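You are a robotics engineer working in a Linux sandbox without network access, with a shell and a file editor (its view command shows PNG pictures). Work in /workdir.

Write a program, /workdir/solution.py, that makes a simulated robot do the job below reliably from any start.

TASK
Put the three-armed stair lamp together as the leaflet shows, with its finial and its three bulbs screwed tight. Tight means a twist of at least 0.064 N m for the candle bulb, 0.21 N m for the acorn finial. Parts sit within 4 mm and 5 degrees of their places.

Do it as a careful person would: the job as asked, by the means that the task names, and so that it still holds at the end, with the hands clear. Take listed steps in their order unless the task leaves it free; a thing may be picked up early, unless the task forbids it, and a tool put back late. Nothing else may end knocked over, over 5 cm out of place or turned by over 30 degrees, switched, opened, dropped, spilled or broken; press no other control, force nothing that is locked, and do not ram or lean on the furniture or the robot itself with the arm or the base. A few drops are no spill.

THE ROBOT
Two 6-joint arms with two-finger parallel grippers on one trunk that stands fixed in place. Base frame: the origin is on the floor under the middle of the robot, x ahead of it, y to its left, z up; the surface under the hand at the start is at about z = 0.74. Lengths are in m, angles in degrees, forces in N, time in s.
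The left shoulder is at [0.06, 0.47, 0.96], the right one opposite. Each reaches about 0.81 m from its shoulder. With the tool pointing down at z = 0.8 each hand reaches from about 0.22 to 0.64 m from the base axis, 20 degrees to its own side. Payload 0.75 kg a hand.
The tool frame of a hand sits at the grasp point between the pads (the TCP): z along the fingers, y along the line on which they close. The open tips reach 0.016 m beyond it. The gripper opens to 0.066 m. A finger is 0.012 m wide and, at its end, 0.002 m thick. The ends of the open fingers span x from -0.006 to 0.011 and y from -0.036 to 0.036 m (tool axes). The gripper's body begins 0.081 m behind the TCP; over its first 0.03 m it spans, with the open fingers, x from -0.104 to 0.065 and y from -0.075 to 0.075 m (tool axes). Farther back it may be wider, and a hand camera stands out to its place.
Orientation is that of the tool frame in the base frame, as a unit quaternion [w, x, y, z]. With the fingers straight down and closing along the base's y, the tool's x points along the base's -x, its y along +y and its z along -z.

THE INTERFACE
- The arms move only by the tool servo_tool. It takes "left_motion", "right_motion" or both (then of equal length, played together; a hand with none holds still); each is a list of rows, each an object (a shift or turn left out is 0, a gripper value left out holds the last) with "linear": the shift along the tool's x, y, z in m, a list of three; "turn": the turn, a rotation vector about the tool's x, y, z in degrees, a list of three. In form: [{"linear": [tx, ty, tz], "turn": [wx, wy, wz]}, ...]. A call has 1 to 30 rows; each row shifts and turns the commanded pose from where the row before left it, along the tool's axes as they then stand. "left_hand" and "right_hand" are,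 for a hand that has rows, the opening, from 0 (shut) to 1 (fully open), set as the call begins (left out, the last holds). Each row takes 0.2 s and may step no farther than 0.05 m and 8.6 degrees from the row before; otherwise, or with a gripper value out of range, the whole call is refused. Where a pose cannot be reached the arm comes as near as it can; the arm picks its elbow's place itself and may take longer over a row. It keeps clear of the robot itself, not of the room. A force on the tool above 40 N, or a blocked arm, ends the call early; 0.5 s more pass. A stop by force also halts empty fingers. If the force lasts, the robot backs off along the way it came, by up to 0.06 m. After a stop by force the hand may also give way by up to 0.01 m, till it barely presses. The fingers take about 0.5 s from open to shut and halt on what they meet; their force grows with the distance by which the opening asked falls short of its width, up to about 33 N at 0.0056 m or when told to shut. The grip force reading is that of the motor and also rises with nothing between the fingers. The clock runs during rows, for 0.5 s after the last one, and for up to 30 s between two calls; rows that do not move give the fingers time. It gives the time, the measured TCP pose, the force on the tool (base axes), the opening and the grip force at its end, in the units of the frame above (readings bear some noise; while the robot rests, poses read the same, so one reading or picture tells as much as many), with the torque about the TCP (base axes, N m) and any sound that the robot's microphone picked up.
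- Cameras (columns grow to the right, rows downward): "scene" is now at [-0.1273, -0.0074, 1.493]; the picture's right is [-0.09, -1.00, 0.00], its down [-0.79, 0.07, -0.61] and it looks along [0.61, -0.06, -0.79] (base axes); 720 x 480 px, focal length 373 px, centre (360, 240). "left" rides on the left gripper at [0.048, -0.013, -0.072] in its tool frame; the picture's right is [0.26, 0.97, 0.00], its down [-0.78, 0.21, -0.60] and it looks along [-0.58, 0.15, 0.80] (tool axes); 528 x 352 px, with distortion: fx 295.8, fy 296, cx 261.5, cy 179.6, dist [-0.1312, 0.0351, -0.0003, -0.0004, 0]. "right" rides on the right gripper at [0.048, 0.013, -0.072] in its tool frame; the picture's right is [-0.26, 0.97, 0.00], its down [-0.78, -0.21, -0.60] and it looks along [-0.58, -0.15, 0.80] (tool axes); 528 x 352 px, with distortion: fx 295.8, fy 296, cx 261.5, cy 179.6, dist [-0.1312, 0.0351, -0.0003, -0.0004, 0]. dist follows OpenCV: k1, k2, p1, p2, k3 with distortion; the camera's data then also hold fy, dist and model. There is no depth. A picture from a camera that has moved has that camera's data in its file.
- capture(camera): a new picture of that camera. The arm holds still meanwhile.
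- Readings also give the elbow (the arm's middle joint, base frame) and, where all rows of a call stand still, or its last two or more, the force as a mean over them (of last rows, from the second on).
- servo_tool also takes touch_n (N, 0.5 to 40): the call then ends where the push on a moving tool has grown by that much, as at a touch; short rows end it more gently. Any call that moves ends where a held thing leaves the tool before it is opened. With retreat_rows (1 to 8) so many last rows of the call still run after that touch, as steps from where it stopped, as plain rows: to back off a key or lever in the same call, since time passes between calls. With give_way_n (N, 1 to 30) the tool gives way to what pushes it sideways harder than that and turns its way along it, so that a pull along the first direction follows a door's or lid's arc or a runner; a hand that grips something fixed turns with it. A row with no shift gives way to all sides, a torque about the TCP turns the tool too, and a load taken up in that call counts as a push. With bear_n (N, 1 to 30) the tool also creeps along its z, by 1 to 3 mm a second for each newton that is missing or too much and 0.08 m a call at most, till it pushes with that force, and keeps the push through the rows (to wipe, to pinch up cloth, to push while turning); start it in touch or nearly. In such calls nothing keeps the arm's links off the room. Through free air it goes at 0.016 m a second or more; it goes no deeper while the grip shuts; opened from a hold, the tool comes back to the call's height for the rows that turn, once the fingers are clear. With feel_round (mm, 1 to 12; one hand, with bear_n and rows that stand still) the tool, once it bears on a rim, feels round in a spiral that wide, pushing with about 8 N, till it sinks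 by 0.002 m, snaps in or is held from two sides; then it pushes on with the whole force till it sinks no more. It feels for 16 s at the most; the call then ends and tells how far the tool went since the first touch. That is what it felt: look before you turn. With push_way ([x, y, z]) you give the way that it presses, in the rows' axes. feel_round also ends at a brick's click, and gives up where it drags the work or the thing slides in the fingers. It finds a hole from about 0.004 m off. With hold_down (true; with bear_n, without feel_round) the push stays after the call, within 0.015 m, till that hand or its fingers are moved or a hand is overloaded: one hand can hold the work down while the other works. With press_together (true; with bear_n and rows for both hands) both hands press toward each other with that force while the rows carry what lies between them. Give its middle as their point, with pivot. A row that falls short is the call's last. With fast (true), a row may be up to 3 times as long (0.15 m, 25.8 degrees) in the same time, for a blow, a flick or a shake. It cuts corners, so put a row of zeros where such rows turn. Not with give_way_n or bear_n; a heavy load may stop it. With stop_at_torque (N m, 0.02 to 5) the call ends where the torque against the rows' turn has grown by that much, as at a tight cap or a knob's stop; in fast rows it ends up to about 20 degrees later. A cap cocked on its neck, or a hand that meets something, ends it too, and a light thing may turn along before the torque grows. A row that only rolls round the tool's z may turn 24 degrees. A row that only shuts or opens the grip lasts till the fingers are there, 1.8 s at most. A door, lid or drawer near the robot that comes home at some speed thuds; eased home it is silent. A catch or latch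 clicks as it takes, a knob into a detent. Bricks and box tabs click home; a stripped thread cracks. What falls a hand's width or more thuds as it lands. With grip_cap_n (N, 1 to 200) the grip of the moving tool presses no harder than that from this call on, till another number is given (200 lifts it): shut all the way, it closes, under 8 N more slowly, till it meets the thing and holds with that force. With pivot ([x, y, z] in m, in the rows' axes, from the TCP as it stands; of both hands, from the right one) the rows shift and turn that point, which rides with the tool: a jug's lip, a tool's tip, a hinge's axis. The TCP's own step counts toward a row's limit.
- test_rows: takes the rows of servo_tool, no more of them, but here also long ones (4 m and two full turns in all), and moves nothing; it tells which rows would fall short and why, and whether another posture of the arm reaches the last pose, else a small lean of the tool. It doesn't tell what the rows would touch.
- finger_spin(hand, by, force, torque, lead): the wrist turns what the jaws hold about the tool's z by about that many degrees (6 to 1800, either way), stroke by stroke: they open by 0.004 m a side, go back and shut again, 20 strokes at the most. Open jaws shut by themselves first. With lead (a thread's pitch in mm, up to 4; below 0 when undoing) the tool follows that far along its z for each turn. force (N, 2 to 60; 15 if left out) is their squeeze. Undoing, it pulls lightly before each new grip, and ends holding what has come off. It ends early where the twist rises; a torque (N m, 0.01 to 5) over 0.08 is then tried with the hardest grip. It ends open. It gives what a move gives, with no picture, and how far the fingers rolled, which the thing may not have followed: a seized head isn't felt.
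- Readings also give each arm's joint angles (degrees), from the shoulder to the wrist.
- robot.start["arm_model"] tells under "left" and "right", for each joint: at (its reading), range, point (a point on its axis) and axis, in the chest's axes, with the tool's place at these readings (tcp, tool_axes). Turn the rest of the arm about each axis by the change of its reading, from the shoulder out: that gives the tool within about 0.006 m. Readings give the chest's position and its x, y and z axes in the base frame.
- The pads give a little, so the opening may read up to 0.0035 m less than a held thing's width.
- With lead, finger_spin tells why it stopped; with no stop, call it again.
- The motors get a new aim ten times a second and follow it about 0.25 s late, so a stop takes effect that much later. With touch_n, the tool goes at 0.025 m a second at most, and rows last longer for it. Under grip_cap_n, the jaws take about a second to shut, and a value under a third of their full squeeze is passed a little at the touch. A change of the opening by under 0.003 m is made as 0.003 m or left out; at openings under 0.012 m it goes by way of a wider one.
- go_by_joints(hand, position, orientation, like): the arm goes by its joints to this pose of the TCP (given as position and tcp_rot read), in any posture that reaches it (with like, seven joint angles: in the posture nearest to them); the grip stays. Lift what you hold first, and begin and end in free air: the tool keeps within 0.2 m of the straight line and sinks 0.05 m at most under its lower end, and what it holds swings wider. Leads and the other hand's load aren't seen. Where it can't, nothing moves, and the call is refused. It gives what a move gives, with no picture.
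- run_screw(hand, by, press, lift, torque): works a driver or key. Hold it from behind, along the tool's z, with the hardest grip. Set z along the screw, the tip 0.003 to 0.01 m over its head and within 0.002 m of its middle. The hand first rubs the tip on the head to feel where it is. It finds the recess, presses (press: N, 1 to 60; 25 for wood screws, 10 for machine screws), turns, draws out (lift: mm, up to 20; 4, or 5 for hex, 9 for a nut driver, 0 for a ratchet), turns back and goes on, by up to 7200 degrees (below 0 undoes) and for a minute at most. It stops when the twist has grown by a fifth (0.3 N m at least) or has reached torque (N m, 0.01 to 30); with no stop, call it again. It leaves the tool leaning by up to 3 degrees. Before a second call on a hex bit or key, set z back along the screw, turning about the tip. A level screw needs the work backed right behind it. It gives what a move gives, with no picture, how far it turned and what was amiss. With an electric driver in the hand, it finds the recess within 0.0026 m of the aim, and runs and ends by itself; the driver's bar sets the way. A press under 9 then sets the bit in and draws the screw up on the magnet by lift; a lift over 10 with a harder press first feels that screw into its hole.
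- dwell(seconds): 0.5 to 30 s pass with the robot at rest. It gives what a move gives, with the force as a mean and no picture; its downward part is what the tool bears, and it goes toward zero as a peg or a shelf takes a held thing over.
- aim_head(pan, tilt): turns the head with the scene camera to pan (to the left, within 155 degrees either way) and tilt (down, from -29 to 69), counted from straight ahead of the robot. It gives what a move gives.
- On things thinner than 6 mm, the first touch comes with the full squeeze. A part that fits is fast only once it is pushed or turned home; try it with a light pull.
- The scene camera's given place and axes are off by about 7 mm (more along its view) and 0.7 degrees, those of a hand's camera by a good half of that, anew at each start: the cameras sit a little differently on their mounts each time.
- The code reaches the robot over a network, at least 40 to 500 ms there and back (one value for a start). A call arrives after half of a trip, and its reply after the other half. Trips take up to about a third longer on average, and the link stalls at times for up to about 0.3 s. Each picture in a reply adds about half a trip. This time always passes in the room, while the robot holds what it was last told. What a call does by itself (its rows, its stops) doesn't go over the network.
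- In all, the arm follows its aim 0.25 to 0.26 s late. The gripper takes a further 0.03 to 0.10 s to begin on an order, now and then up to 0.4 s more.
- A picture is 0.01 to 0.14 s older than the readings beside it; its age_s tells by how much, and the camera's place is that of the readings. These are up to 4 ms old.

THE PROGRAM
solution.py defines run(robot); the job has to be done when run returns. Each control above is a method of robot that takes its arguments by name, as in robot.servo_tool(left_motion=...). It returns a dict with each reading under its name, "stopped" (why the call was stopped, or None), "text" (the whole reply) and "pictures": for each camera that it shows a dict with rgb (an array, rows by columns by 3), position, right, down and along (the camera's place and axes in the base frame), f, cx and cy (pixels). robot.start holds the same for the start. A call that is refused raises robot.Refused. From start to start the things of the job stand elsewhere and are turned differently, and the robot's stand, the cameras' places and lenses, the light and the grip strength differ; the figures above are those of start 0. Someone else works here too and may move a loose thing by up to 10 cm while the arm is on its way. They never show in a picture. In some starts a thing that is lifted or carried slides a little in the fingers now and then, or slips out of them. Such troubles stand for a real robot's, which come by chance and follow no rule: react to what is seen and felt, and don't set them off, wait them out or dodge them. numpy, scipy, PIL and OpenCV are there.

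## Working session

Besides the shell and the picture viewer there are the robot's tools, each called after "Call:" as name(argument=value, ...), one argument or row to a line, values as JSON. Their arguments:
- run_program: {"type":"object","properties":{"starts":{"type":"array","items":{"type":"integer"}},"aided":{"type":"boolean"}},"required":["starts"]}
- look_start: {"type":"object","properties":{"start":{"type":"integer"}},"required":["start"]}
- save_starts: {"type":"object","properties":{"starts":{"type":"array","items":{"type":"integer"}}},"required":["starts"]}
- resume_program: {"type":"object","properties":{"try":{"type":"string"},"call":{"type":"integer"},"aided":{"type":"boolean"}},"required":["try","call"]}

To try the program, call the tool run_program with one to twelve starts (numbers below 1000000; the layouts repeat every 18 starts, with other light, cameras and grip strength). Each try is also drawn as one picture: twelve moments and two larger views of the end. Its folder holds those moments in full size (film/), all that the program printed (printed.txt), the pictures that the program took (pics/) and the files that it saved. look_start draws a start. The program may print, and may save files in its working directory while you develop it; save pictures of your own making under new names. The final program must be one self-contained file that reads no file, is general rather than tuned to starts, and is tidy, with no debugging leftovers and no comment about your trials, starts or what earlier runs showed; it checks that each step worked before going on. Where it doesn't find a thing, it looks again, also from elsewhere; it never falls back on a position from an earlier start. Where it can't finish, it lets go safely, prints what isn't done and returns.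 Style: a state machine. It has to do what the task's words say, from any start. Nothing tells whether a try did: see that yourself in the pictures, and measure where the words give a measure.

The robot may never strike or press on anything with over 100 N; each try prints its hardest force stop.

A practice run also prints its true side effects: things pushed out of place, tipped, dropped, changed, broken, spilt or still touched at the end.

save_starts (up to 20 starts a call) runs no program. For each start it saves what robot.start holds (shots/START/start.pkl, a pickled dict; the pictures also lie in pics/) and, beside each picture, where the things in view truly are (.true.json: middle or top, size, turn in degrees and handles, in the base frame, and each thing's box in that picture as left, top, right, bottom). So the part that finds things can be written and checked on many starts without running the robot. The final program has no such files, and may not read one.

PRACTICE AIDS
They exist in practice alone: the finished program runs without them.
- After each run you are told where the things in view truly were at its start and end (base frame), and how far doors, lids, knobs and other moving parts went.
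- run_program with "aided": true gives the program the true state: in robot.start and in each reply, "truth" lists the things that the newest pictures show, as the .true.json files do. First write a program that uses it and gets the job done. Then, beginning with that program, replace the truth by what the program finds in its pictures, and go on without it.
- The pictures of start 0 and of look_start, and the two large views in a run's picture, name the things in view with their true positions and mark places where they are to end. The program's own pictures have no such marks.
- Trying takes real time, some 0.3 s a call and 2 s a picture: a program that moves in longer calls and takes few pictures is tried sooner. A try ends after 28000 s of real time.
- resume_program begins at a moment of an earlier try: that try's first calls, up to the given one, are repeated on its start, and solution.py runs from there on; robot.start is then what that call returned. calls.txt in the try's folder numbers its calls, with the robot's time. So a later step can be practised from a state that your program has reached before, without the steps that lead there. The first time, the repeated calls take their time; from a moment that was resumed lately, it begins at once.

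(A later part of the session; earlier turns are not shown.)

```bash
cd /workdir && cat src/k_carry.py
```

```text
# ---------------------------------------------------------------- handling one thing

class Grasp:
    """One hand's hold on one thing, from the approach to the release."""

    def __init__(self, world, thing, source, row):
        self.world, self.thing, self.kind, self.hand = world, thing, thing.kind, source.hand
        self.source, self.q = source.place, source.q[row]
        self.relation = inv(thing.T) @ source.tools[row]
        self.row, self.width, self.point = row, thing.kind.width[row], thing.kind.points[row]
        self.opening, self.held, self.rescues, self.over = thing.kind.opening[row], 0.0, 0, True
        say('take', self.kind.name, world.things.index(thing), self.hand.name, 'pitch', self.kind.pitch[row] / DEG, 'yaw', self.kind.yaw[row] / DEG, 'cost', source.cost[row], self.q / DEG)

    def tool(self, back=0.0):
        return self.thing.T @ backed(self.relation, back)

    def drawn_back(self, tool, distance):
        return tool @ inv(self.relation) @ backed(self.relation, distance)

    def see(self, *more):
        return self.world.look(self.hand, [*more, self.thing]).outcome.get(self.thing)

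    def approach(self):
        world, hand = self.world, self.hand
        world.park(world.other(hand))
        hand.set_opening(self.opening)
        world.travel(hand, hand.posture_near(self.tool(STANDOFF), self.q))
        for back, pace in ((26 * MM, 20 * MM), (0, 6 * MM)):
            if not self.see():
                self.thing.checked = False
                raise Trouble(f'the {self.kind.name} is not where it was')
            self.over = False
            hand.glide(self.tool(back), pace)
        hand.settle(self.tool(), within=1 * MM, tries=3)
        say('settled', untwist(inv(self.tool()) @ hand.T) / ([DEG] * 3 + [MM] * 3))

    def shut(self):
        self.hand.set_opening(0, self.kind.squeeze)
        say('grip', self.hand.opening / MM, self.width / MM)
        if not -5.5 * MM < self.hand.opening - self.width < 2 * MM:
            self.thing.checked = False
            raise Trouble(f'the fingers did not close on the {self.kind.name} as they should')

    def close(self):
        """Takes hold of the thing, which the fingers bring into their middle, and a block square to their pads."""
        hand, thing = self.hand, self.thing
        thing.pass_to(hand)
        try:
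            self.shut()
        except Trouble:
            thing.pass_to(self.source.parent)
            raise
        hand.load, self.held = thing, hand.opening
        thing.grip, thing.seat, thing.done, thing.turns = self.point, None, False, 0
        point, across = apply(thing.T, self.point), hand.T[:3, 1]
        frame = pose(hand.T[:3, :3], point)
        thing.loosen((2, 0.7, 2), (0.3, 2, 0.3), frame)
        flats = thing.T[:3, 1] * np.sign(thing.T[:3, 1] @ across)
        square = turned(thing.T, swing(flats, across), point) if thing.held_firmly else thing.T
        centred = moved(square, -apply(inv(hand.T), point)[1] * across)
        thing.pull(centred, 0.03 if thing.held_firmly else 1e3, (1e3, 0.2, 1e3), frame, hand)

    def watch(self, pivot, *more):
        """Measures the thing in the hand, where it may have turned by about this many degrees."""
        thing = self.thing
        if thing.held_firmly:
            thing.loosen(0, 0.1 * pivot * UP, thing.T)
        else:
            frame = pose(self.hand.T[:3, :3], apply(thing.T, self.point))
            thing.loosen(pivot * np.array([0.3, 1, 0.3]), 0.1 * pivot, frame)
        if not any(self.see(*more) for _ in range(2)):
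            raise Trouble(f'the {self.kind.name} does not show in the fingers as it should')

    def lift(self):
        self.hand.glide(moved(self.hand.T, self.source.clear_height * UP), 8 * MM, free=False)
        self.hand.learn_sag()
        self.watch(1)
        say('in hand', untwist(self.relation @ self.thing.local) / ([DEG] * 3 + [MM] * 3), 'sag', self.hand.sag / DEG)

    def drag(self, place):
        """Slides the thing over the table to a place; the growing lag of the arm supplies the force."""
        hand, thing = self.hand, self.thing
        sag, height = hand.sag, hand.T[2, 3]
        for _ in range(16):
            way = (place.T[:3, 3] - thing.T[:3, 3]) * (1, 1, 0)
            say('drag', way / MM, heading(thing.T[:3, 0]) / DEG, force(hand))
            if norm(way) < 6 * MM:
                break
            goal = moved(hand.T, unit(way) * min(norm(way), 35 * MM) + (height + 1 * MM - hand.T[2, 3]) * UP)
            hand.glide(goal, 5 * MM, free=False)
            hand.learn_sag()
            thing.loosen(2, 1, shift(*hand.T[:3, 3]))
            self.see()
        hand.sag = sag

    def holds(self):
        return self.hand.opening > self.held - 4 * MM

    def rise(self):
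        """Takes the held thing straight up until it is clear of all else."""
        hand, thing = self.hand, self.thing
        for _ in range(6):
            if self.world.load_clearance(thing, thing.T[None], self.world.obstacles(but=[thing]))[0] > 15 * MM:
                break
            hand.glide(moved(hand.T, 20 * MM * UP), 5 * MM, free=False)
        hand.learn_sag()

    def give_up(self, parent=None):
        """From now on the thing does not go with the hand."""
        thing = self.thing
        thing.pass_to(parent)
        self.hand.load = thing.grip = None
        thing.checked = False
        thing.loosen(1.5, 1.5, thing.level_frame)
        if thing.kind.name == 'foot':
            level = shift(*thing.T[:2, 3], TABLE_Z) @ rz(heading(thing.T[:3, 0]))
            thing.pull(level, (0.1, 0.1, 1e3), (1e3, 1e3, 0.1), shift(*thing.T[:3, 3]))

    def withdraw(self):
        """Opens the fingers and backs away along them."""
        self.hand.set_opening(self.opening)
        self.over = True
        self.hand.glide(self.drawn_back(self.hand.T, STANDOFF), 10 * MM)

    def release(self, parent=None):
        thing = self.thing
        self.hand.relax()
        self.give_up(parent)
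        self.withdraw()
        thing.checked = bool(self.see())
        find_seat(self.world, thing)
        say('released', thing.checked, thing.seat and (inv(thing.seat.T) @ thing.T)[:3, 3] / MM, lean(thing.T) / DEG, truth_near(thing))

    def abandon(self):
        """Lowers the thing until it meets what is below it, and lets go."""
        hand, thing = self.hand, self.thing
        for _ in range(30):
            room = self.world.load_clearance(thing, thing.T[None], self.world.obstacles(but=[thing]))[0]
            if room < 1.5 * MM or not self.holds():
                break
            hand.glide(moved(hand.frames(hand.rest)[-1], -room * UP), 5 * MM, free=False)
        self.release()


class Fastening(Grasp):
    """Work on a part that stands in its seat, with the easiest of the grasps for which a price is given."""

    def __init__(self, world, thing, height, price):
        self.seat, self.height = thing.seat, height
        place = Place(self.seat.local @ shift(z=height), self.seat.parent)
        options = [Access(world, hand, thing, place, world.obstacles(but=[thing])) for hand in world.hands]
        access = min(options, key=lambda option: (option.cost + price(option)).min())
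        cost = access.cost + price(access)
        if not np.isfinite(cost.min()):
            raise Trouble(f'no hand reaches the {thing.kind.name} in its seat')
        super().__init__(world, thing, access, np.argmin(cost))
        self.facing = access.tools[np.argmin(cost)]


class Pushing(Fastening):
    """The shut fingertips on the block of a lamp arm that stands part way in its pocket."""

    TIP, BLOCK_TOP = np.array([7, 0, 16]) * MM, np.array([-89, 0, -29.9]) * MM
    DROOP = shift(1.4 * MM, 0, -1.6 * MM) @ ry(2 * DEG)

    def __init__(self, world, thing):
        super().__init__(world, thing, HALF_IN + 3 * MM, lambda _: np.where(on_block(thing.kind.grasps), 0, np.inf))
        self.opening, self.height = 0.0, max(self.seat.error(thing)[2], HALF_IN) + 6 * MM

    def top(self, height):
        return apply(self.seat.T, self.BLOCK_TOP + height * UP)

    def tool(self, back=0.0):
        return pose(self.facing[:3, :3], self.top(self.height + back)) @ shift(*-self.TIP)

    def fasten(self):
        for goal in (self.height - 12 * MM, -4 * MM, -10 * MM):
            self.hand.slide_to(self.TIP, self.top(goal), 2.5 * MM, False)
        rest = (apply(self.hand.T, self.TIP) - self.top(0))[2]
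        say('pushed', (apply(self.hand.T, self.TIP) - self.top(0)) / MM, force(self.hand), truth_near(self.thing))
        self.hand.slide_to(self.TIP, self.top(25 * MM), 8 * MM, False)
        self.thing.checked = False
        if not -4 * MM < rest < 4.5 * MM:
            self.thing.loosen(2, (2, 2, 6), self.thing.level_frame)
            raise Trouble('the arm does not go home in its pocket')
        self.thing.take_seat(self.DROOP)
        self.withdraw()


class Screwing(Fastening):
    """A hold from straight above on a part that stands on its thread."""

    DEPTH, SWING, WRIST_FRICTION = 6 * MM, 143 * DEG, 0.07

    def __init__(self, world, thing):
        def price(access):
            wound = np.nan_to_num(access.q[:, 5] - self.SWING) / (60 * DEG)
            return np.where(thing.kind.pitch == 0, wound ** 2, np.inf)

        super().__init__(world, thing, self.thread_left(thing), price)

    @staticmethod
    def thread_left(thing):
        return max(thing.kind.thread - thing.turns * thing.kind.lead * MM, 0)

    def tool(self, back=0.0):
        grip = apply(self.seat.T, (self.thread_left(self.thing) + self.point[2]) * UP)
        return shift(*grip + (self.DEPTH + back) * UP) @ rz(heading(self.facing[:3, 1]) - np.pi / 2) @ TOOL_DOWN

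    def twist(self):
        """The torque with which the part withstands a little more turning; the slipping pads set a limit to it."""
        self.hand.relax()
        readings = []
        for _ in range(4):
            self.hand.roll(6 * DEG)
            readings.append(self.hand.twist)
        say('twists', np.array(readings))
        return np.mean(readings[1:]) - self.WRIST_FRICTION

    def stroke(self, way):
        """Sets the open hand anew and turns the part in (1) or out (-1); gives the twist that it ended with."""
        hand, thing, kind = self.hand, self.thing, self.kind
        hand.roll(hand.aim[5] - way * self.SWING)
        self.facing = hand.T
        self.see(self.seat.parent)
        hand.settle(self.tool(), within=1 * MM, tries=3)
        say('start', (inv(self.tool()) @ hand.T)[:3, 3] / MM, self.seat.error(thing) / MM, hand.q / DEG)
        self.shut()
        start, turns, twist = hand.q[5], way * self.SWING / np.pi, 0.0
        try:
            hand.roll(turns * 2 * np.pi, (turns * kind.lead + 0.7) * MM, stop_at_torque=max(kind.torque, 0.1))
        except Trouble as stop:
            say('stop', stop, (start - hand.q[5]) / DEG)
            twist = self.twist()
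        thing.turns = max(thing.turns + (start - hand.q[5]) / (2 * np.pi), 0)
        say('stroke', thing.turns, hand.twist, force(hand), truth_near(thing))
        hand.set_opening(self.opening)
        thing.take_seat(shift(z=self.thread_left(thing)))
        return twist

    def is_down(self):
        """Whether the part has had its turns, or else is seen to be at the end of its thread."""
        if self.thread_left(self.thing) < 0.2 * self.kind.thread:
            return True
        self.thing.loosen(0, 4 * UP, self.thing.T)
        return self.see(self.seat.parent) and self.seat.error(self.thing)[2] < 1.5 * MM

    def fasten(self):
        """Turns until the part is down and tight; where it binds on the way, it is turned back a stroke."""
        for _ in range(20):
            if self.thing.spins_idly:
                break
            if self.stroke(1) > 1.15 * self.kind.torque:
                if self.is_down():
                    self.thing.turns = self.kind.thread / (self.kind.lead * MM)
                    self.thing.take_seat()
                    return self.withdraw()
                self.stroke(-1)
        raise Trouble(f'the {self.kind.name} does not take its thread')


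class Rake:
    """A push over the table with the fingertips, which brings a thing that no grasp reaches to where one does."""

    STROKE, OPENING, TIP = 70 * MM, 16 * MM, np.array([3, 0, 16]) * MM

    def __init__(self, world, thing):
        self.world, self.thing, self.obstacles = world, thing, world.obstacles(but=[thing])
        options = []
        for way in rz(np.arange(12) * np.pi / 6)[:, :3, 0]:
            track = np.array([moved(thing.T, part * self.STROKE * way + 3 * MM * UP) for part in (0.3, 0.6, 1, 1.4)])
            if world.load_clearance(thing, track, self.obstacles).min() > 0 and world.on_table(track[-1, :2, 3]) > 0.06:
                then = easiest(world, thing, Place(moved(thing.T, self.STROKE * way)), self.obstacles + world.to_come)
                options += [(cost + min(then.cost[then.best], 20) + world.rng.uniform(0, min(thing.troubles, 4)), *rest)
                            for hand in world.hands for lead in (12 * MM, 30 * MM)
                            for cost, *rest in [self.stroke(hand, way, lead)]]
        cost, self.hand, self.q, self.path, self.way = min(options, key=lambda o: o[0], default=[np.inf] * 5)
        if not np.isfinite(cost):
            raise Trouble(f'there is no way to move the {thing.kind.name}')

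    def stroke(self, hand, way, lead):
        """The best stroke that begins so far behind the thing: its cost, the hand, its first posture, path and way."""
        thing = self.thing
        behind = ((apply(thing.T, thing.shape.skin) - thing.middle) @ way).min()
        edge = np.r_[thing.middle[:2], TABLE_Z + 8 * MM] + behind * way
        start, end = edge - lead * way, edge + self.STROKE * way
        facings = tool_facing(*np.mgrid[0:360:22.5, -60:61:15].reshape(2, -1) * DEG) @ shift(*-self.TIP)
        paths = np.array([shift(*tip) @ facings for tip in (start + STANDOFF * UP, start, end, end - 15 * MM * way)])
        q = hand.postures(paths)[:, :, 0]
        cost = np.where(np.abs(q - q[0]).max((0, 2)) < 45 * DEG, strain(q).max(0), np.inf)
        cost += 4 * np.abs(facings[:, :3, 1] @ way) + 4 * (1 + facings[:, 2, 2])
        for stage in range(3):
            live = np.flatnonzero(np.isfinite(cost))
            obstacles = self.obstacles + [(thing.shape, thing.T)] * (stage < 2)
            cost[live[self.world.clearance(hand, q[stage, live], self.OPENING, obstacles, others=False) < 2 * MM]] = np.inf
        best = np.argmin(cost)
        return cost[best], hand, q[0, best], paths[:, best], way

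    def push(self):
        world, hand, thing = self.world, self.hand, self.thing
        say('rake', thing.kind.name, hand.name, self.way, self.q / DEG)
        world.park(world.other(hand))
        hand.set_opening(self.OPENING)
        world.travel(hand, self.q)
        world.look(hand, [thing])
        hand.glide(self.path[1], 6 * MM)
        hand.settle(self.path[1], self.TIP, 1.5 * MM, 2)
        thing.checked = False
        thing.put(moved(thing.T, self.STROKE * self.way))
        thing.loosen(10, 10, thing.level_frame)
        for goal in (*self.path[2:], moved(self.path[3], STANDOFF * UP)):
            hand.glide(goal, 4 * MM, free=False)


class Setting:
    """Brings a held thing to the best of some places and sets it in. Heights count from where it is to end."""

    def __init__(self, grasp, places):
        self.grasp, self.world, self.hand, self.thing = grasp, grasp.world, grasp.hand, grasp.thing
        held = inv(self.thing.local)[None]
        if self.thing.kind.is_round:
            held = rz(np.arange(YAWS) * 2 * np.pi / YAWS + np.pi / 2 - heading(held[0, :3, 1])) @ held
        obstacles = self.world.obstacles(but=[self.thing])
        options = [Access(self.world, self.hand, self.thing, place, obstacles, held, grasp.row) for place in places]
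        access = min(options, key=lambda a: a.cost[a.best] + a.place.cost, default=None)
        if access is None or not access.open:
            raise Trouble(f'the {self.thing.kind.name} cannot be set down as it is held')
        self.place, self.q, self.tilt = access.place, access.q[access.best], np.zeros(3)
        self.end = self.thing.kind.thread * self.place.in_lamp
        self.spin = (inv(self.place.T) @ access.tools[access.best] @ self.thing.local)[:3, :3]
        say('put', self.thing.kind.name, 'on', self.place.parent and self.place.parent.kind.name, self.place.T[:3, 3] / MM, 'cost', access.cost[access.best], self.q / DEG)

    @property
    def peg(self):
        return apply(self.thing.local, self.place.peg)

    def spot(self, height, aside=(0, 0)):
        return apply(self.place.T, self.place.peg + (*aside, 0)) + height * UP

    def tool(self, height, aside=(0, 0)):
        R = self.place.T[:3, :3] @ exp(self.tilt) @ self.spin
        return pose(R, self.spot(height, aside)) @ shift(*-self.place.peg) @ inv(self.thing.local)

    @property
    def off(self):
        """How far the peg lies beside its way in."""
        d = apply(self.thing.T, self.place.peg) - self.spot(0)
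        return (self.place.T[:3, :3].T @ (d - d[2] * UP))[:2]

    @property
    def height(self):
        return (apply(self.thing.T, self.place.peg) - self.spot(0))[2]

    def watch(self, pivot):
        self.grasp.watch(pivot, *filter(None, [self.place.parent]))
        self.say('seen')

    def arrive(self):
        self.world.travel(self.hand, self.hand.posture_near(self.tool(self.place.clear_height), self.q))
        self.watch(1)
        if self.place.parent and self.place.parent.misses:
            raise Trouble(f'the {self.place.parent.kind.name} is not where it was')

    def hover(self, height, aside=(0, 0), within=0.8 * MM):
        """Comes down in short steps, each of which also mends the sideways error."""
        hand = self.hand
        q = hand.posture_near(self.tool(height - 6 * MM, aside), hand.q)
        if not within_limits(q) or self.world.clearance(hand, q[None], hand.opening,
                                                        self.world.obstacles(but=[self.thing]))[0] < 0:
            raise Trouble(f'no room to set the {self.thing.kind.name} in as it is held')
        if self.place.depth > height + 10 * MM:
            hand.settle(self.tool(self.place.depth + 8 * MM), self.peg, 2 * MM, 3)
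            hand.slide_to(self.peg, self.spot(height + 10 * MM), 8 * MM)
        hand.settle(self.tool(height + 10 * MM, aside), self.peg, 3 * MM, 3)
        self.watch(0.5)
        hand.settle(self.tool(height + 8 * MM, aside), self.peg, 4 * MM, 2)
        for _ in range(7):
            if self.height < height + 1 * MM and norm(self.off - aside) < within:
                break
            hand.slide_to(self.peg, self.spot(max(height, self.height - 3 * MM), aside), free=False)
            if hand.effort > 1.8:
                break
            hand.learn_sag()
        self.say('hover')

    def press(self, height, aside=(0, 0)):
        self.hand.slide_to(self.peg, self.spot(height, aside), 2.5 * MM, False)
        self.say('pressed')

    def wiggle(self, start, end, radius, rock=0.0):
        """Circles while it presses from one height to another, and rocks by so many degrees."""
        poses = []
        for k in range(1, 25):
            size, angle = min(1, k / 3, (24 - k) / 6), k * np.pi / 4
            self.tilt = size * rock * DEG * np.array([0.4 * np.cos(0.75 * angle), np.sin(0.75 * angle), 0])
            aside = size * radius * np.array([np.cos(angle), np.sin(angle)])
            poses.append(self.tool(start + (end - start) * min(1, k / 18), aside))
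        self.hand.follow(poses, False)
        self.say('wiggled')

    def straighten(self, dither):
        """Rights a block whose corner is in the pocket, pressing it into that corner and turning it to and fro."""
        heights = (self.height - 2 * MM, self.place.depth - 6 * MM, self.place.depth - 10 * MM)
        first, poses = self.tilt, []
        for k in range(1, 19):
            self.tilt = max(1 - k / 12, 0) * first + dither * np.sin(k * np.pi / 3) * (k > 6) * UP
            aside = np.interp(k, (0, 12, 18), (3, 2, 0)) * MM
            poses.append(self.tool(np.interp(k, (0, 6, 18), heights), (-aside, aside)))
        self.hand.follow(poses, False)
        self.say('straightened')

    def enter_corner_first(self, attempt):
        """A square block finds its pocket tilted: one corner dips in and is drawn into the pocket's corner."""
        depth, inside = self.place.depth, np.array([3, -3]) * MM
        self.tilt = CORNER_FIRST * (1, 0.8)[attempt % 2]
        self.hover(depth + 3 * MM, inside, 1.5 * MM)
        self.press(depth - 4 * MM, inside)
        self.press(depth - 5 * MM, -0.8 * inside)
        self.straighten(min(attempt, 1.5) * DEG)
        return self.height < depth - 4 * MM

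    def enter_straight(self):
        gate = self.place.gate
        inside = gate - min(3 * MM, (gate - self.end) / 2)
        self.hover(gate + 2 * MM)
        self.press(gate - 5 * MM)
        self.watch(2)
        if self.height > inside:
            self.wiggle(self.height - 2 * MM, self.height - 3 * MM, 2 * MM)
            self.watch(2)
        return self.height < inside

    def enter(self):
        if self.place.depth == 0:
            self.hover(5 * MM, within=3 * MM)
            return
        for attempt in range(4):
            if self.enter_corner_first(attempt) if self.place.snug else self.enter_straight():
                return
            self.hand.relax()
            self.hand.glide(moved(self.hand.T, 15 * MM * UP), 5 * MM, free=False)
            self.hand.learn_sag()
            self.watch(2)
        raise Trouble(f'the {self.thing.kind.name} does not find its way in')

    def lower(self):
        """Presses on lightly until the thing is down or goes no farther; a block only until it is half in."""
        if self.place.snug:
            self.press(HALF_IN - 3 * MM)
            self.wiggle(self.height - 2 * MM, HALF_IN - 4 * MM, 1 * MM, 1.5)
            return self.watch(3)
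        stuck = 0
        for _ in range(20):
            before = self.height
            step = 7 if before < 16 * MM or before > self.place.gate - 18 * MM else 14
            goal = max(before - step * MM, self.end - 3 * MM)
            self.press(goal)
            if self.height < self.end + 1 * MM:
                break
            if self.height > max(goal + 3 * MM, self.end + 2.5 * MM) and self.place.depth:
                self.wiggle(self.height - 1 * MM, self.height - 4 * MM, (2 + 0.5 * stuck) * MM)
                self.watch(1)
            stuck = stuck + 1 if self.height > before - 1 * MM else 0
            if stuck >= (1 if self.height < 2.5 * MM or self.thing.kind.torque else 3):
                break
        self.watch(1)
```

```bash
cd /workdir && cat src/l_job.py src/g_hand.py
```

```text
# ---------------------------------------------------------------- the job

class Assembly:
    """The job as a state machine: each state is a method that gives the next state, or None at the end."""

    STEPS = ('arm', 'cover', 'column', 'finial', 'bulb', 'shade')
    HEAD_AIMS = ((0, 50), (15, 55), (-15, 55))
    MOST_SETBACKS, MOST_STATES = 40, 700

    def __init__(self, robot):
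        self.world = World(robot)
        self.foot = self.world.all('foot')[0]
        self.parts = [thing for thing in self.world.things if thing.kind.is_part]
        self.thing = self.move = self.grasp = self.setting = self.targets = None
        self.site, self.sweep_points = None, []
        self.setbacks = self.surveys = self.slides = 0
        self.reviewed = False

    def run(self, state):
        for _ in range(self.MOST_STATES):
            try:
                say('STATE', state.__name__)
                state = state()
            except Trouble as trouble:
                say('TROUBLE', trouble)
                print(f'Setback: {trouble}.')
                self.setbacks += 1
                state = self.recover if self.setbacks < self.MOST_SETBACKS + 8 else None
            if state is None:
                break
        self.finish()

    # -- what is done

    @staticmethod
    def is_set(thing):
        """Whether a part stands in the lamp well enough to be fastened, or to be left as it is."""
        if not thing.in_lamp:
            return False
        seat, kind = thing.seat, thing.kind
        error, slant = seat.error(thing), lean(inv(seat.T) @ thing.T)
        if kind.torque:
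            return not thing.spins_idly and (thing.turns > 0.5 or (error[2] < kind.thread + 3 * MM and slant < 20 * DEG))
        if kind.name == 'arm':
            return error[2] < seat.depth - 2.5 * MM and norm(error[:2]) < 4.5 * MM and slant < 8 * DEG
        return error[2] < 3.5 * MM and norm(error[:2]) < 4 * MM and slant < 5 * DEG

    def goals(self, thing):
        """The free places in the lamp for a part; those far from it come first, while the way there is open."""
        places = [place for place in free_places(self.world, thing) if place.in_lamp]
        apart = [norm(place.T[:2, 3] - thing.T[:2, 3]) for place in places]
        for place, distance in zip(places, apart):
            place.cost = 15 * (max(apart) - distance) * (thing.kind.name != 'arm')
        return places

    def stopovers(self, thing, rests=None):
        return stopovers(self.world, thing, rests)

    # -- states that look

    def get_ready(self):
        for hand in self.world.hands:
            hand.jump(PARKED)
        self.survey()
        return self.calibrate

    def calibrate(self):
        """Lets each hand's camera see its own fingers and the table, which shows how the arm's readings err."""
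        world = self.world
        for hand in world.hands:
            hand.set_opening(FULL_OPENING)
            for x, y, yaw, pitch in ((0.3, 0.3, -0.5, 0), (0.36, 0.16, -0.9, 0.2)):
                world.travel(hand, hand.postures(shift(x, y * hand.side, 1.0) @ tool_facing(yaw * hand.side, pitch))[0])
                world.find_fingers(hand, world.picture(hand))
                world.look(hand)
            world.park(hand)
        return self.choose_job

    def survey(self):
        """Looks from the head, with the arms out of the way, for all that is missing."""
        world = self.world
        for hand in world.hands:
            world.park(hand)
        pan, tilt = self.HEAD_AIMS[self.surveys % len(self.HEAD_AIMS)]
        world.call('aim_head', pan=pan, tilt=tilt)
        view = world.look()
        if world.table_sides is None:
            world.find_table(view)
        self.surveys += 1
        search = Search(world, view)
        for thing in world.things:
            if not thing.known:
                search.find(thing, 0.45)
        lost = [thing for thing in self.parts if not thing.known]
        if not lost:
            return self.choose_job
        points = [np.array([x, y, TABLE_Z]) for x in (0.3, 0.46, 0.62) for y in np.arange(-0.5, 0.51, 0.2)]
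        self.sweep_points = sorted(points, key=lambda point: norm(point - lost[0].middle))
        self.sweep_points[:0] = [(*thing.middle[:2], TABLE_Z) for thing in lost if thing.middle[2] > 0.5]
        return self.sweep

    def sweep(self):
        """Looks over the table with the hands' cameras, a stretch at a time, for the parts that are still missing."""
        lost = [thing for thing in self.parts if not thing.known]
        if not lost:
            return self.choose_job
        if not self.sweep_points:
            self.world.mirages = []
            self.setbacks += 8
            raise Trouble(f'the {lost[0].kind.name} is nowhere to be seen')
        point = np.array(self.sweep_points.pop(0))
        hand = self.world.go_and_see(point)
        if hand:
            search = Search(self.world, self.world.look(hand))
            for thing in lost:
                search.find(thing, 0.55, point, 0.2)
        return self.sweep

    def inspect(self):
        """Makes sure from close by that a thing is there, and how it lies."""
        world, thing = self.world, self.thing
        where = thing.middle
        for attempt in range(2):
            hand = world.go_and_see(where, [thing], vary=attempt + thing.troubles)
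            if hand is None:
                break
            thing.known = thing.seat is not None or not thing.kind.is_part
            view = world.look(hand, [thing])
            thing.known = bool(view.outcome.get(thing))
            if thing.known or any(Search(world, view).find(thing, 0.55, where, radius) for radius in (0.08, 0.2)):
                thing.checked = norm(thing.middle - where) < 0.05
                find_seat(world, thing)
                return self.choose_job
        thing.known, thing.checked, thing.seat = False, False, None
        world.mirages.append((thing.kind.name, where))
        return self.survey

    # -- states that decide

    def choose_job(self):
        world = self.world
        if self.setbacks >= self.MOST_SETBACKS:
            return None
        if not all(thing.known for thing in self.parts):
            return self.survey
        doubtful = [thing for thing in world.known() if thing.doubtful]
        if doubtful:
            self.thing = min(doubtful, key=lambda thing: min(norm(thing.middle - h.T[:3, 3]) for h in world.hands))
            return self.inspect
        world.reserved, world.to_come = [], []
        if not any(thing.in_lamp for thing in self.parts):
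            site = self.site = Site(world, 4 * 2 ** self.slides, self.site)
            say('site', site.place.T[:2, 3] / MM, 'cost', site.cost, site.reached, [t.kind.name for t in site.in_the_way])
            world.reserved, world.to_come = site.room, site.lamp
            if site.in_the_way:
                return self.pick(site.in_the_way, self.stopovers)
            if not site.reached:
                return self.pick([self.foot], lambda foot: [site.place])
            world.to_come = []
        for name in self.STEPS:
            undone = [thing for thing in world.all(name) if not (thing.done and thing.in_lamp)]
            for self.thing in filter(self.is_set, undone):
                return self.fasten
            if undone:
                return self.pick(undone, self.goals)
        return None if self.reviewed else self.review

    def plan(self, things, goals_of):
        """Chooses the easiest of these things and the first move toward its goals; tells whether there is one."""
        plans = [(*first_move(self.world, thing, goals_of(thing)), thing) for thing in things]
        cost, self.move, self.thing = min(plans, key=lambda plan: plan[0] + 3 * plan[2].troubles)
        return np.isfinite(cost)

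    def pick(self, things, goals_of):
        return self.take if self.plan(things, goals_of) else self.make_room

    def make_room(self):
        """Has a part moved that keeps the hands from a thing; failing that, the thing is to be raked."""
        thing, in_the_way = self.thing, blockers(self.world, self.thing)
        self.world.reserved = self.world.reserved + [(self.world.free_room, shift(*thing.middle[:2], TABLE_Z))]
        if in_the_way and self.plan(in_the_way, self.stopovers):
            return self.take
        self.thing = thing
        return self.rake

    def review(self):
        """Has the outer parts of the finished lamp looked at once more."""
        self.reviewed = True
        for thing in self.world.all('shade') + self.world.all('finial'):
            thing.checked, thing.done = False, thing.kind.torque > 0
        return self.choose_job

    # -- states that act

    def take(self):
        self.grasp = Grasp(self.world, self.thing, self.move.source, self.move.grasp)
        self.grasp.approach()
        self.grasp.close()
        self.targets = [self.move.target.place]
        if self.thing is self.foot:
            return self.slide_foot
        self.grasp.lift()
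        return self.set_down

    def rake(self):
        world, thing = self.world, self.thing
        thing.checked = False
        obstacles = world.obstacles(but=[thing])
        if thing is self.foot or thing.seat or easiest(world, thing, thing.place, obstacles).open:
            raise Trouble(f'there is no way to move the {thing.kind.name}')
        thing.troubles += 1
        Rake(world, thing).push()
        return self.choose_job

    def slide_foot(self):
        self.slides += 1
        self.grasp.drag(self.targets[0])
        self.grasp.release()
        return self.choose_job

    def set_down(self):
        self.setting = Setting(self.grasp, self.targets)
        self.setting.arrive()
        self.setting.enter()
        self.setting.lower()
        return self.let_go

    def let_go(self):
        self.grasp.release(self.setting.place.parent)
        if self.setting.place.in_lamp and not self.is_set(self.thing):
            raise Trouble(f'the {self.thing.kind.name} does not sit in its place')
        self.world.look()
        return self.choose_job

    def fasten(self):
        """Pushes an arm home or screws a part tight; the other parts only rest in their seats."""
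        kind = self.thing.kind
        if kind.torque or kind.name == 'arm':
            self.grasp = (Screwing if kind.torque else Pushing)(self.world, self.thing)
            self.grasp.approach()
            self.grasp.fasten()
        for arm in self.world.all('arm') if kind.name == 'finial' else ():
            arm.take_seat()
        self.thing.done = True
        return self.choose_job

    # -- states that mend

    def recover(self):
        """Gets the hands into free air; a thing that is still held is put down where it can be taken anew."""
        self.world.call('dwell', seconds=0.5)
        if self.thing:
            self.thing.troubles += 1
        grasp = self.grasp
        if grasp and grasp.hand.load:
            if grasp.holds() and grasp.thing is not self.foot:
                return self.put_aside
            grasp.give_up()
        if grasp and not grasp.over:
            grasp.withdraw()
        return self.choose_job

    def put_aside(self):
        """Tries the intended place once more, then a stopover, then any way of laying the thing on the table."""
        grasp, thing = self.grasp, self.grasp.thing
        grasp.rescues += 1
        if grasp.rescues > 5:
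            grasp.abandon()
            return self.choose_job
        grasp.rise()
        if grasp.rescues > 3:
            self.targets = self.stopovers(thing, [resting(thing.shape, -thing.local[2, :3])] + thing.kind.rests)
        elif grasp.rescues > 1:
            self.targets = self.stopovers(thing) + [grasp.source]
        return self.set_down

    def finish(self):
        """Leaves nothing in the hands, takes them away, and tells what is not done."""
        for hand in self.world.hands:
            for step in (self.grasp.abandon if hand.load else None, lambda: self.world.park(hand)):
                try:
                    step and step()
                except Trouble as trouble:
                    print(f'Setback: {trouble}.')
        undone = [thing.kind.name for thing in self.parts if thing is not self.foot and not thing.done]
        print('Not done: ' + ', '.join(undone) + '.' if undone else 'The lamp is together.')


def run(robot):
    job = Assembly(robot)
    job.run(job.get_ready)


# ---------------------------------------------------------------- the hands

FRICTION = np.array([0.22, 0.47, 0.25, 0.12, 0.12, 0.18]) * DEG
SAG = np.array([0.0, 0.9, 0.5, 0.0, 0.1, 0.0]) * DEG
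FREE_TORQUE = np.array([1.0, 1.7, 2.0, 0.45, 1.6, 0.3])
PARKED = np.array([5, -25, 115, 0, 80, 0]) * DEG
STILL = {'linear': [0.0, 0.0, 0.0]}


def finger_section(z):
    """The limits x0, x1, y0, y1 of the finger on the +y side at depth z, y counted from its pad (mm)."""
    return np.array([-1.7, 8.2, -0.26, 1.32]) + (16 - z) / 56 * np.array([-19.4, 11.6, 5.16, 23.28])


def finger_balls():
    balls = [(x, 16, z, 14) for x in (-10, 5, 20) for z in (-53, -69)]
    for z in (15.2, 12, 8, 3, -3, -10, -18, -27, -38):
        x0, x1, y0, y1 = finger_section(z)
        r = (y1 - y0) / 2
        balls += [(x, y0 + r, z, r) for x in np.linspace(x0 + 0.8 * r, x1 - 0.8 * r, 3)]
    return np.array(balls) * MM


FINGER_BALLS = finger_balls()
BODY_BALLS = MM * np.array([(x, y, -96, 17) for x in (-9, 9) for y in range(-63, 64, 21)]
                           + [(x, y, z, 19) for x in (-92, -68) for y in (-10, 10) for z in (-114, -138)]
                           + [(53, -13, -85, 19), (53, 13, -85, 19), (33, 0, -100, 20), (-40, 0, -125, 22),
                              (0, 0, -130, 33), (0, 0, -165, 33), (0, 0, -200, 38)])


def gripper_balls(opening):
    """Balls (x, y, z, radius) that cover the gripper, in the tool frame."""
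    finger = FINGER_BALLS + (0, opening / 2, 0, 0)
    return np.vstack([BODY_BALLS, finger, finger * (1, -1, 1, 1)])


def limb_balls(frames):
    """Centres of seven balls along the forearm, from the elbow on, and of five along the upper arm."""
    return np.concatenate([apply(frames[2], np.outer(np.linspace(0, 0.26, 7), UP)),
                           apply(frames[1], np.outer(np.linspace(0.05, 0.3, 5), UP))], -2)


LIMB_RADII = np.r_[[0.04] * 5, [0.032] * 2, [0.045] * 5]


class Hand:
    """One arm: its readings, the errors in them, and the aim that its motors hold."""

    def __init__(self, belief, call, start, name):
        self.name, self.call = name, call
        self.side = 1 if name == 'left' else -1
        self.base = Body(belief, np.eye(4))
        self.base.loosen(0.15, 2, shift(*shoulder(self.side)))
        self.offset = Angles(belief, (1.2, 1.5, 1.5, 3, 3, 3))
        self.play = Angles(belief, (0.08, 0.08, 0.1, 0.15, 0.15, 0.15))
        self.q = None
        self.read(start)
        self.given_mount = inv(links(self.side, self.q)[-1]) @ from_picture(start['pictures'][name])
        self.camera = Body(belief, self.given_mount, self)
        self.camera.loosen(0.35, 3.5, self.camera.T)
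        self.fingers = Body(belief, np.eye(4), self)
        self.sag, self.slack, self.aim = SAG, np.zeros(6), self.q - SAG
        self.load = None

    # -- where it is

    def read(self, reply):
        self.opening = reply[self.name + '_grip_width']
        self.take_reading(np.delete(reply[self.name + '_joint angles'], 2) * DEG, 0.03 * DEG,
                          from_reading(reply[self.name + '_position'], reply[self.name + '_tcp_rot']))
        force = np.array(reply[self.name + '_contact_force'])
        moment = reply[self.name + '_moment'] + np.cross(reply[self.name + '_position'], force)
        self.twist = -links(self.side, self.q)[-1][:3, 2] @ reply[self.name + '_moment']
        self.effort = np.abs(joint_twists(self.side, self.q).T @ np.r_[moment, force] / FREE_TORQUE).max()

    def read_picture(self, picture):
        self.take_reading(self.q, 0.3 * DEG, from_picture(picture) @ inv(self.given_mount))

    def take_reading(self, q, roughly, T):
        """Joint angles that agree best with the rounded angles q and the tool pose T."""
        F = links(self.side, q)[-1]
        scale = np.r_[[0.03 * DEG] * 3, [0.05 * MM] * 3]
        rows = np.vstack([adjoint(inv(F)) @ joint_twists(self.side, q) / scale[:, None], np.eye(6) / roughly])
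        q = q + np.linalg.lstsq(rows, np.r_[untwist(inv(F) @ T) / scale, np.zeros(6)], rcond=None)[0]
        if self.q is not None:
            self.play.fade(np.exp(-norm((q - self.q) * (1, 1, 1, 0.5, 0.5, 0.3)) / (30 * DEG)))
        self.q = q

    def frames(self, q):
        return [self.base.T @ f for f in links(self.side, q + self.offset.value + self.play.value)]

    @property
    def T(self):
        return self.frames(self.q)[-1]

    def jacobian(self):
        J = self.base.jacobian()
        joints = adjoint(self.base.T) @ joint_twists(self.side, self.q + self.offset.value + self.play.value)
        J[:, self.offset.slot] = J[:, self.play.slot] = joints
        return J

    def postures(self, T):
        """The joint readings at which the tool truly has these poses."""
        return postures(self.side, inv(self.base.T) @ T) - self.offset.value - self.play.value

    def posture_near(self, T, q):
        return nearest(self.postures(T), q)

    def balls(self):
        frames, gripper = self.frames(self.q), gripper_balls(self.opening)
        return np.vstack([apply(frames[-1], gripper[:, :3]), limb_balls(frames)]), np.r_[gripper[:, 3], LIMB_RADII]

    # -- moving

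    @property
    def rest(self):
        """The posture in which the arm would stand if it touched nothing."""
        return self.aim + self.sag - self.slack

    def lead(self, q):
        """The aim that takes the joints to a posture against their sag and friction."""
        return q - self.sag + np.clip(self.slack + 25 * (q - self.rest), -FRICTION, FRICTION)

    def note_aim(self, aim):
        self.slack = np.clip(self.slack + aim - self.aim, -FRICTION, FRICTION)
        self.aim = aim

    def learn_sag(self):
        self.sag = np.clip(self.q + self.slack - self.aim, SAG - 3 * DEG, SAG + 3 * DEG)

    def arrive_freely(self):
        """After a move through free air the joints should bear no more than their friction."""
        if self.effort > 2.2:
            raise Trouble(f'the {self.name} hand has run into something')
        self.learn_sag()

    def lose_aim(self):
        """After a stop the robot aims at where it stands."""
        self.slack, self.aim = np.zeros(6), self.q

    def jump(self, q):
        """Goes by the joints to a posture, through free air."""
        aim = self.lead(q)
        T = links(self.side, aim)[-1]
        try:
            reply = self.call('go_by_joints', hand=self.name, position=T[:3, 3].tolist(),
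                              orientation=np.roll(Rotation.from_matrix(T[:3, :3]).as_quat(), 1).tolist(),
                              like=np.insert(aim / DEG, 2, 0).tolist())
            self.note_aim(aim)
        except Refusal:
            count = 2 + int(np.abs(aim - self.aim).sum() / (4 * DEG))
            reply = self.send([self.row_to(step) for step in np.linspace(self.aim, aim, count)[1:]] + [STILL])
        if reply['stopped'] or np.abs(self.q - q).max() > 6 * DEG:
            self.lose_aim()
            raise Trouble(f'the {self.name} arm did not get where it was sent: {reply["stopped"]}')
        self.arrive_freely()

    def row_to(self, aim):
        step = inv(links(self.side, self.aim)[-1]) @ links(self.side, aim)[-1]
        self.note_aim(aim)
        return {'linear': step[:3, 3].round(7).tolist(), 'turn': (log(step[:3, :3]) / DEG).round(4).tolist()}

    def send(self, rows, **more):
        for first in range(0, len(rows), 30):
            try:
                reply = self.call('servo_tool', **{self.name + '_motion': rows[first:first + 30]}, **more)
                if reply['stopped']:
                    raise Trouble(f'the {self.name} hand was stopped: {reply["stopped"]}')
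            except Trouble:
                self.lose_aim()
                raise
        return reply

    def follow(self, poses, free=True):
        """Takes the tool through poses that lie a row apart."""
        path = [self.rest]
        for T in poses:
            path.append(self.posture_near(T, path[-1]))
        if np.isnan(path).any() or np.abs(np.diff(path, axis=0)).max() > 25 * DEG:
            raise Trouble(f'the {self.name} arm cannot follow that path')
        self.send([self.row_to(self.lead(q)) for q in path[1:]] + [STILL])
        if free:
            self.arrive_freely()

    def glide(self, goal, pace=20 * MM, free=True, point=(0, 0, 0)):
        """Turns the tool to a pose while a point of it goes along a straight line, at most pace per row."""
        start, goal = self.frames(self.rest)[-1] @ shift(*point), goal @ shift(*point)
        distance, angle = gap(start, goal)
        count = int(max(np.ceil(distance / pace), np.ceil(angle / min(5 * DEG, pace / 0.12)), 1))
        self.follow([blend(start, goal, (k + 1) / count) @ inv(shift(*point)) for k in range(count)], free)

    def slide(self, point, path, free=True):
        """Takes a point of the tool through nearby places without turning the aim, which would unsettle the wrist."""
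        rows = []
        for goal in path:
            aimed, here = links(self.side, self.aim)[-1], apply(self.frames(self.rest)[-1], point)
            per_shift = np.linalg.solve(joint_twists(self.side, self.aim), np.eye(6)[:, 3:])
            moves = (adjoint(shift(*-here)) @ joint_twists(self.side, self.rest + self.offset.value))[3:]
            d = np.zeros(3)
            for _ in range(150):
                wanted = self.slack + per_shift @ d
                turn = wanted - np.clip(wanted, -FRICTION, FRICTION)
                d = np.clip(d + 0.4 * (goal - here - moves @ turn), -18 * MM, 18 * MM)
            aim = nearest(postures(self.side, moved(aimed, d)), self.aim)
            if np.isnan(aim).any():
                break
            rows.append(self.row_to(aim))
        self.send(rows + [STILL, STILL])
        if len(rows) < len(path):
            raise Trouble(f'the {self.name} arm is at the end of its reach')
        if free:
            self.arrive_freely()

    def slide_to(self, point, goal, pace=4 * MM, free=True):
        here = apply(self.frames(self.rest)[-1], point)
        self.slide(point, np.linspace(here, goal, 2 + int(norm(goal - here) / pace))[1:], free)

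    def roll(self, angle, sink=0.0, **more):
        """Turns the tool about its own axis, clockwise as seen from the wrist, while it sinks along it."""
        count, rows = 1 + int(abs(angle) / ((8.2 if sink else 23) * DEG)), []
        for _ in range(count):
            T = links(self.side, self.aim)[-1] @ shift(z=sink / count) @ rz(angle / count)
            rows.append(self.row_to(nearest(postures(self.side, T), self.aim)))
        self.send(rows + [STILL], **more)

    def settle(self, goal, point=(0, 0, 0), within=0.6 * MM, tries=5):
        """Brings the tool to a pose, judged at a point of it."""
        for attempt in range(tries):
            off = apply(goal, point) - apply(self.T, point)
            if gap(self.T, goal)[1] > 1.0 * DEG * (1 + attempt / 4) or norm(off) > 6 * MM:
                self.glide(goal, 8 * MM)
            elif norm(off * (1, 1, 0.6)) > within:
                self.slide_to(point, apply(goal, point))

    def relax(self):
        """Takes the strain out of an arm that presses on something."""
        aim = self.q - self.sag
        self.send([self.row_to(self.aim + (aim - self.aim) / left) for left in (3, 2, 1)])
        self.slack = np.zeros(6)

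    def set_opening(self, opening, squeeze=5):
        """Opens the fingers so wide, or, given 0, shuts them with so many newtons."""
        part = float(np.clip(opening / FULL_OPENING, 0, 1))
        self.send([STILL] * (3 if part else 7), **{self.name + '_hand': part}, grip_cap_n=200 if part else squeeze)
```

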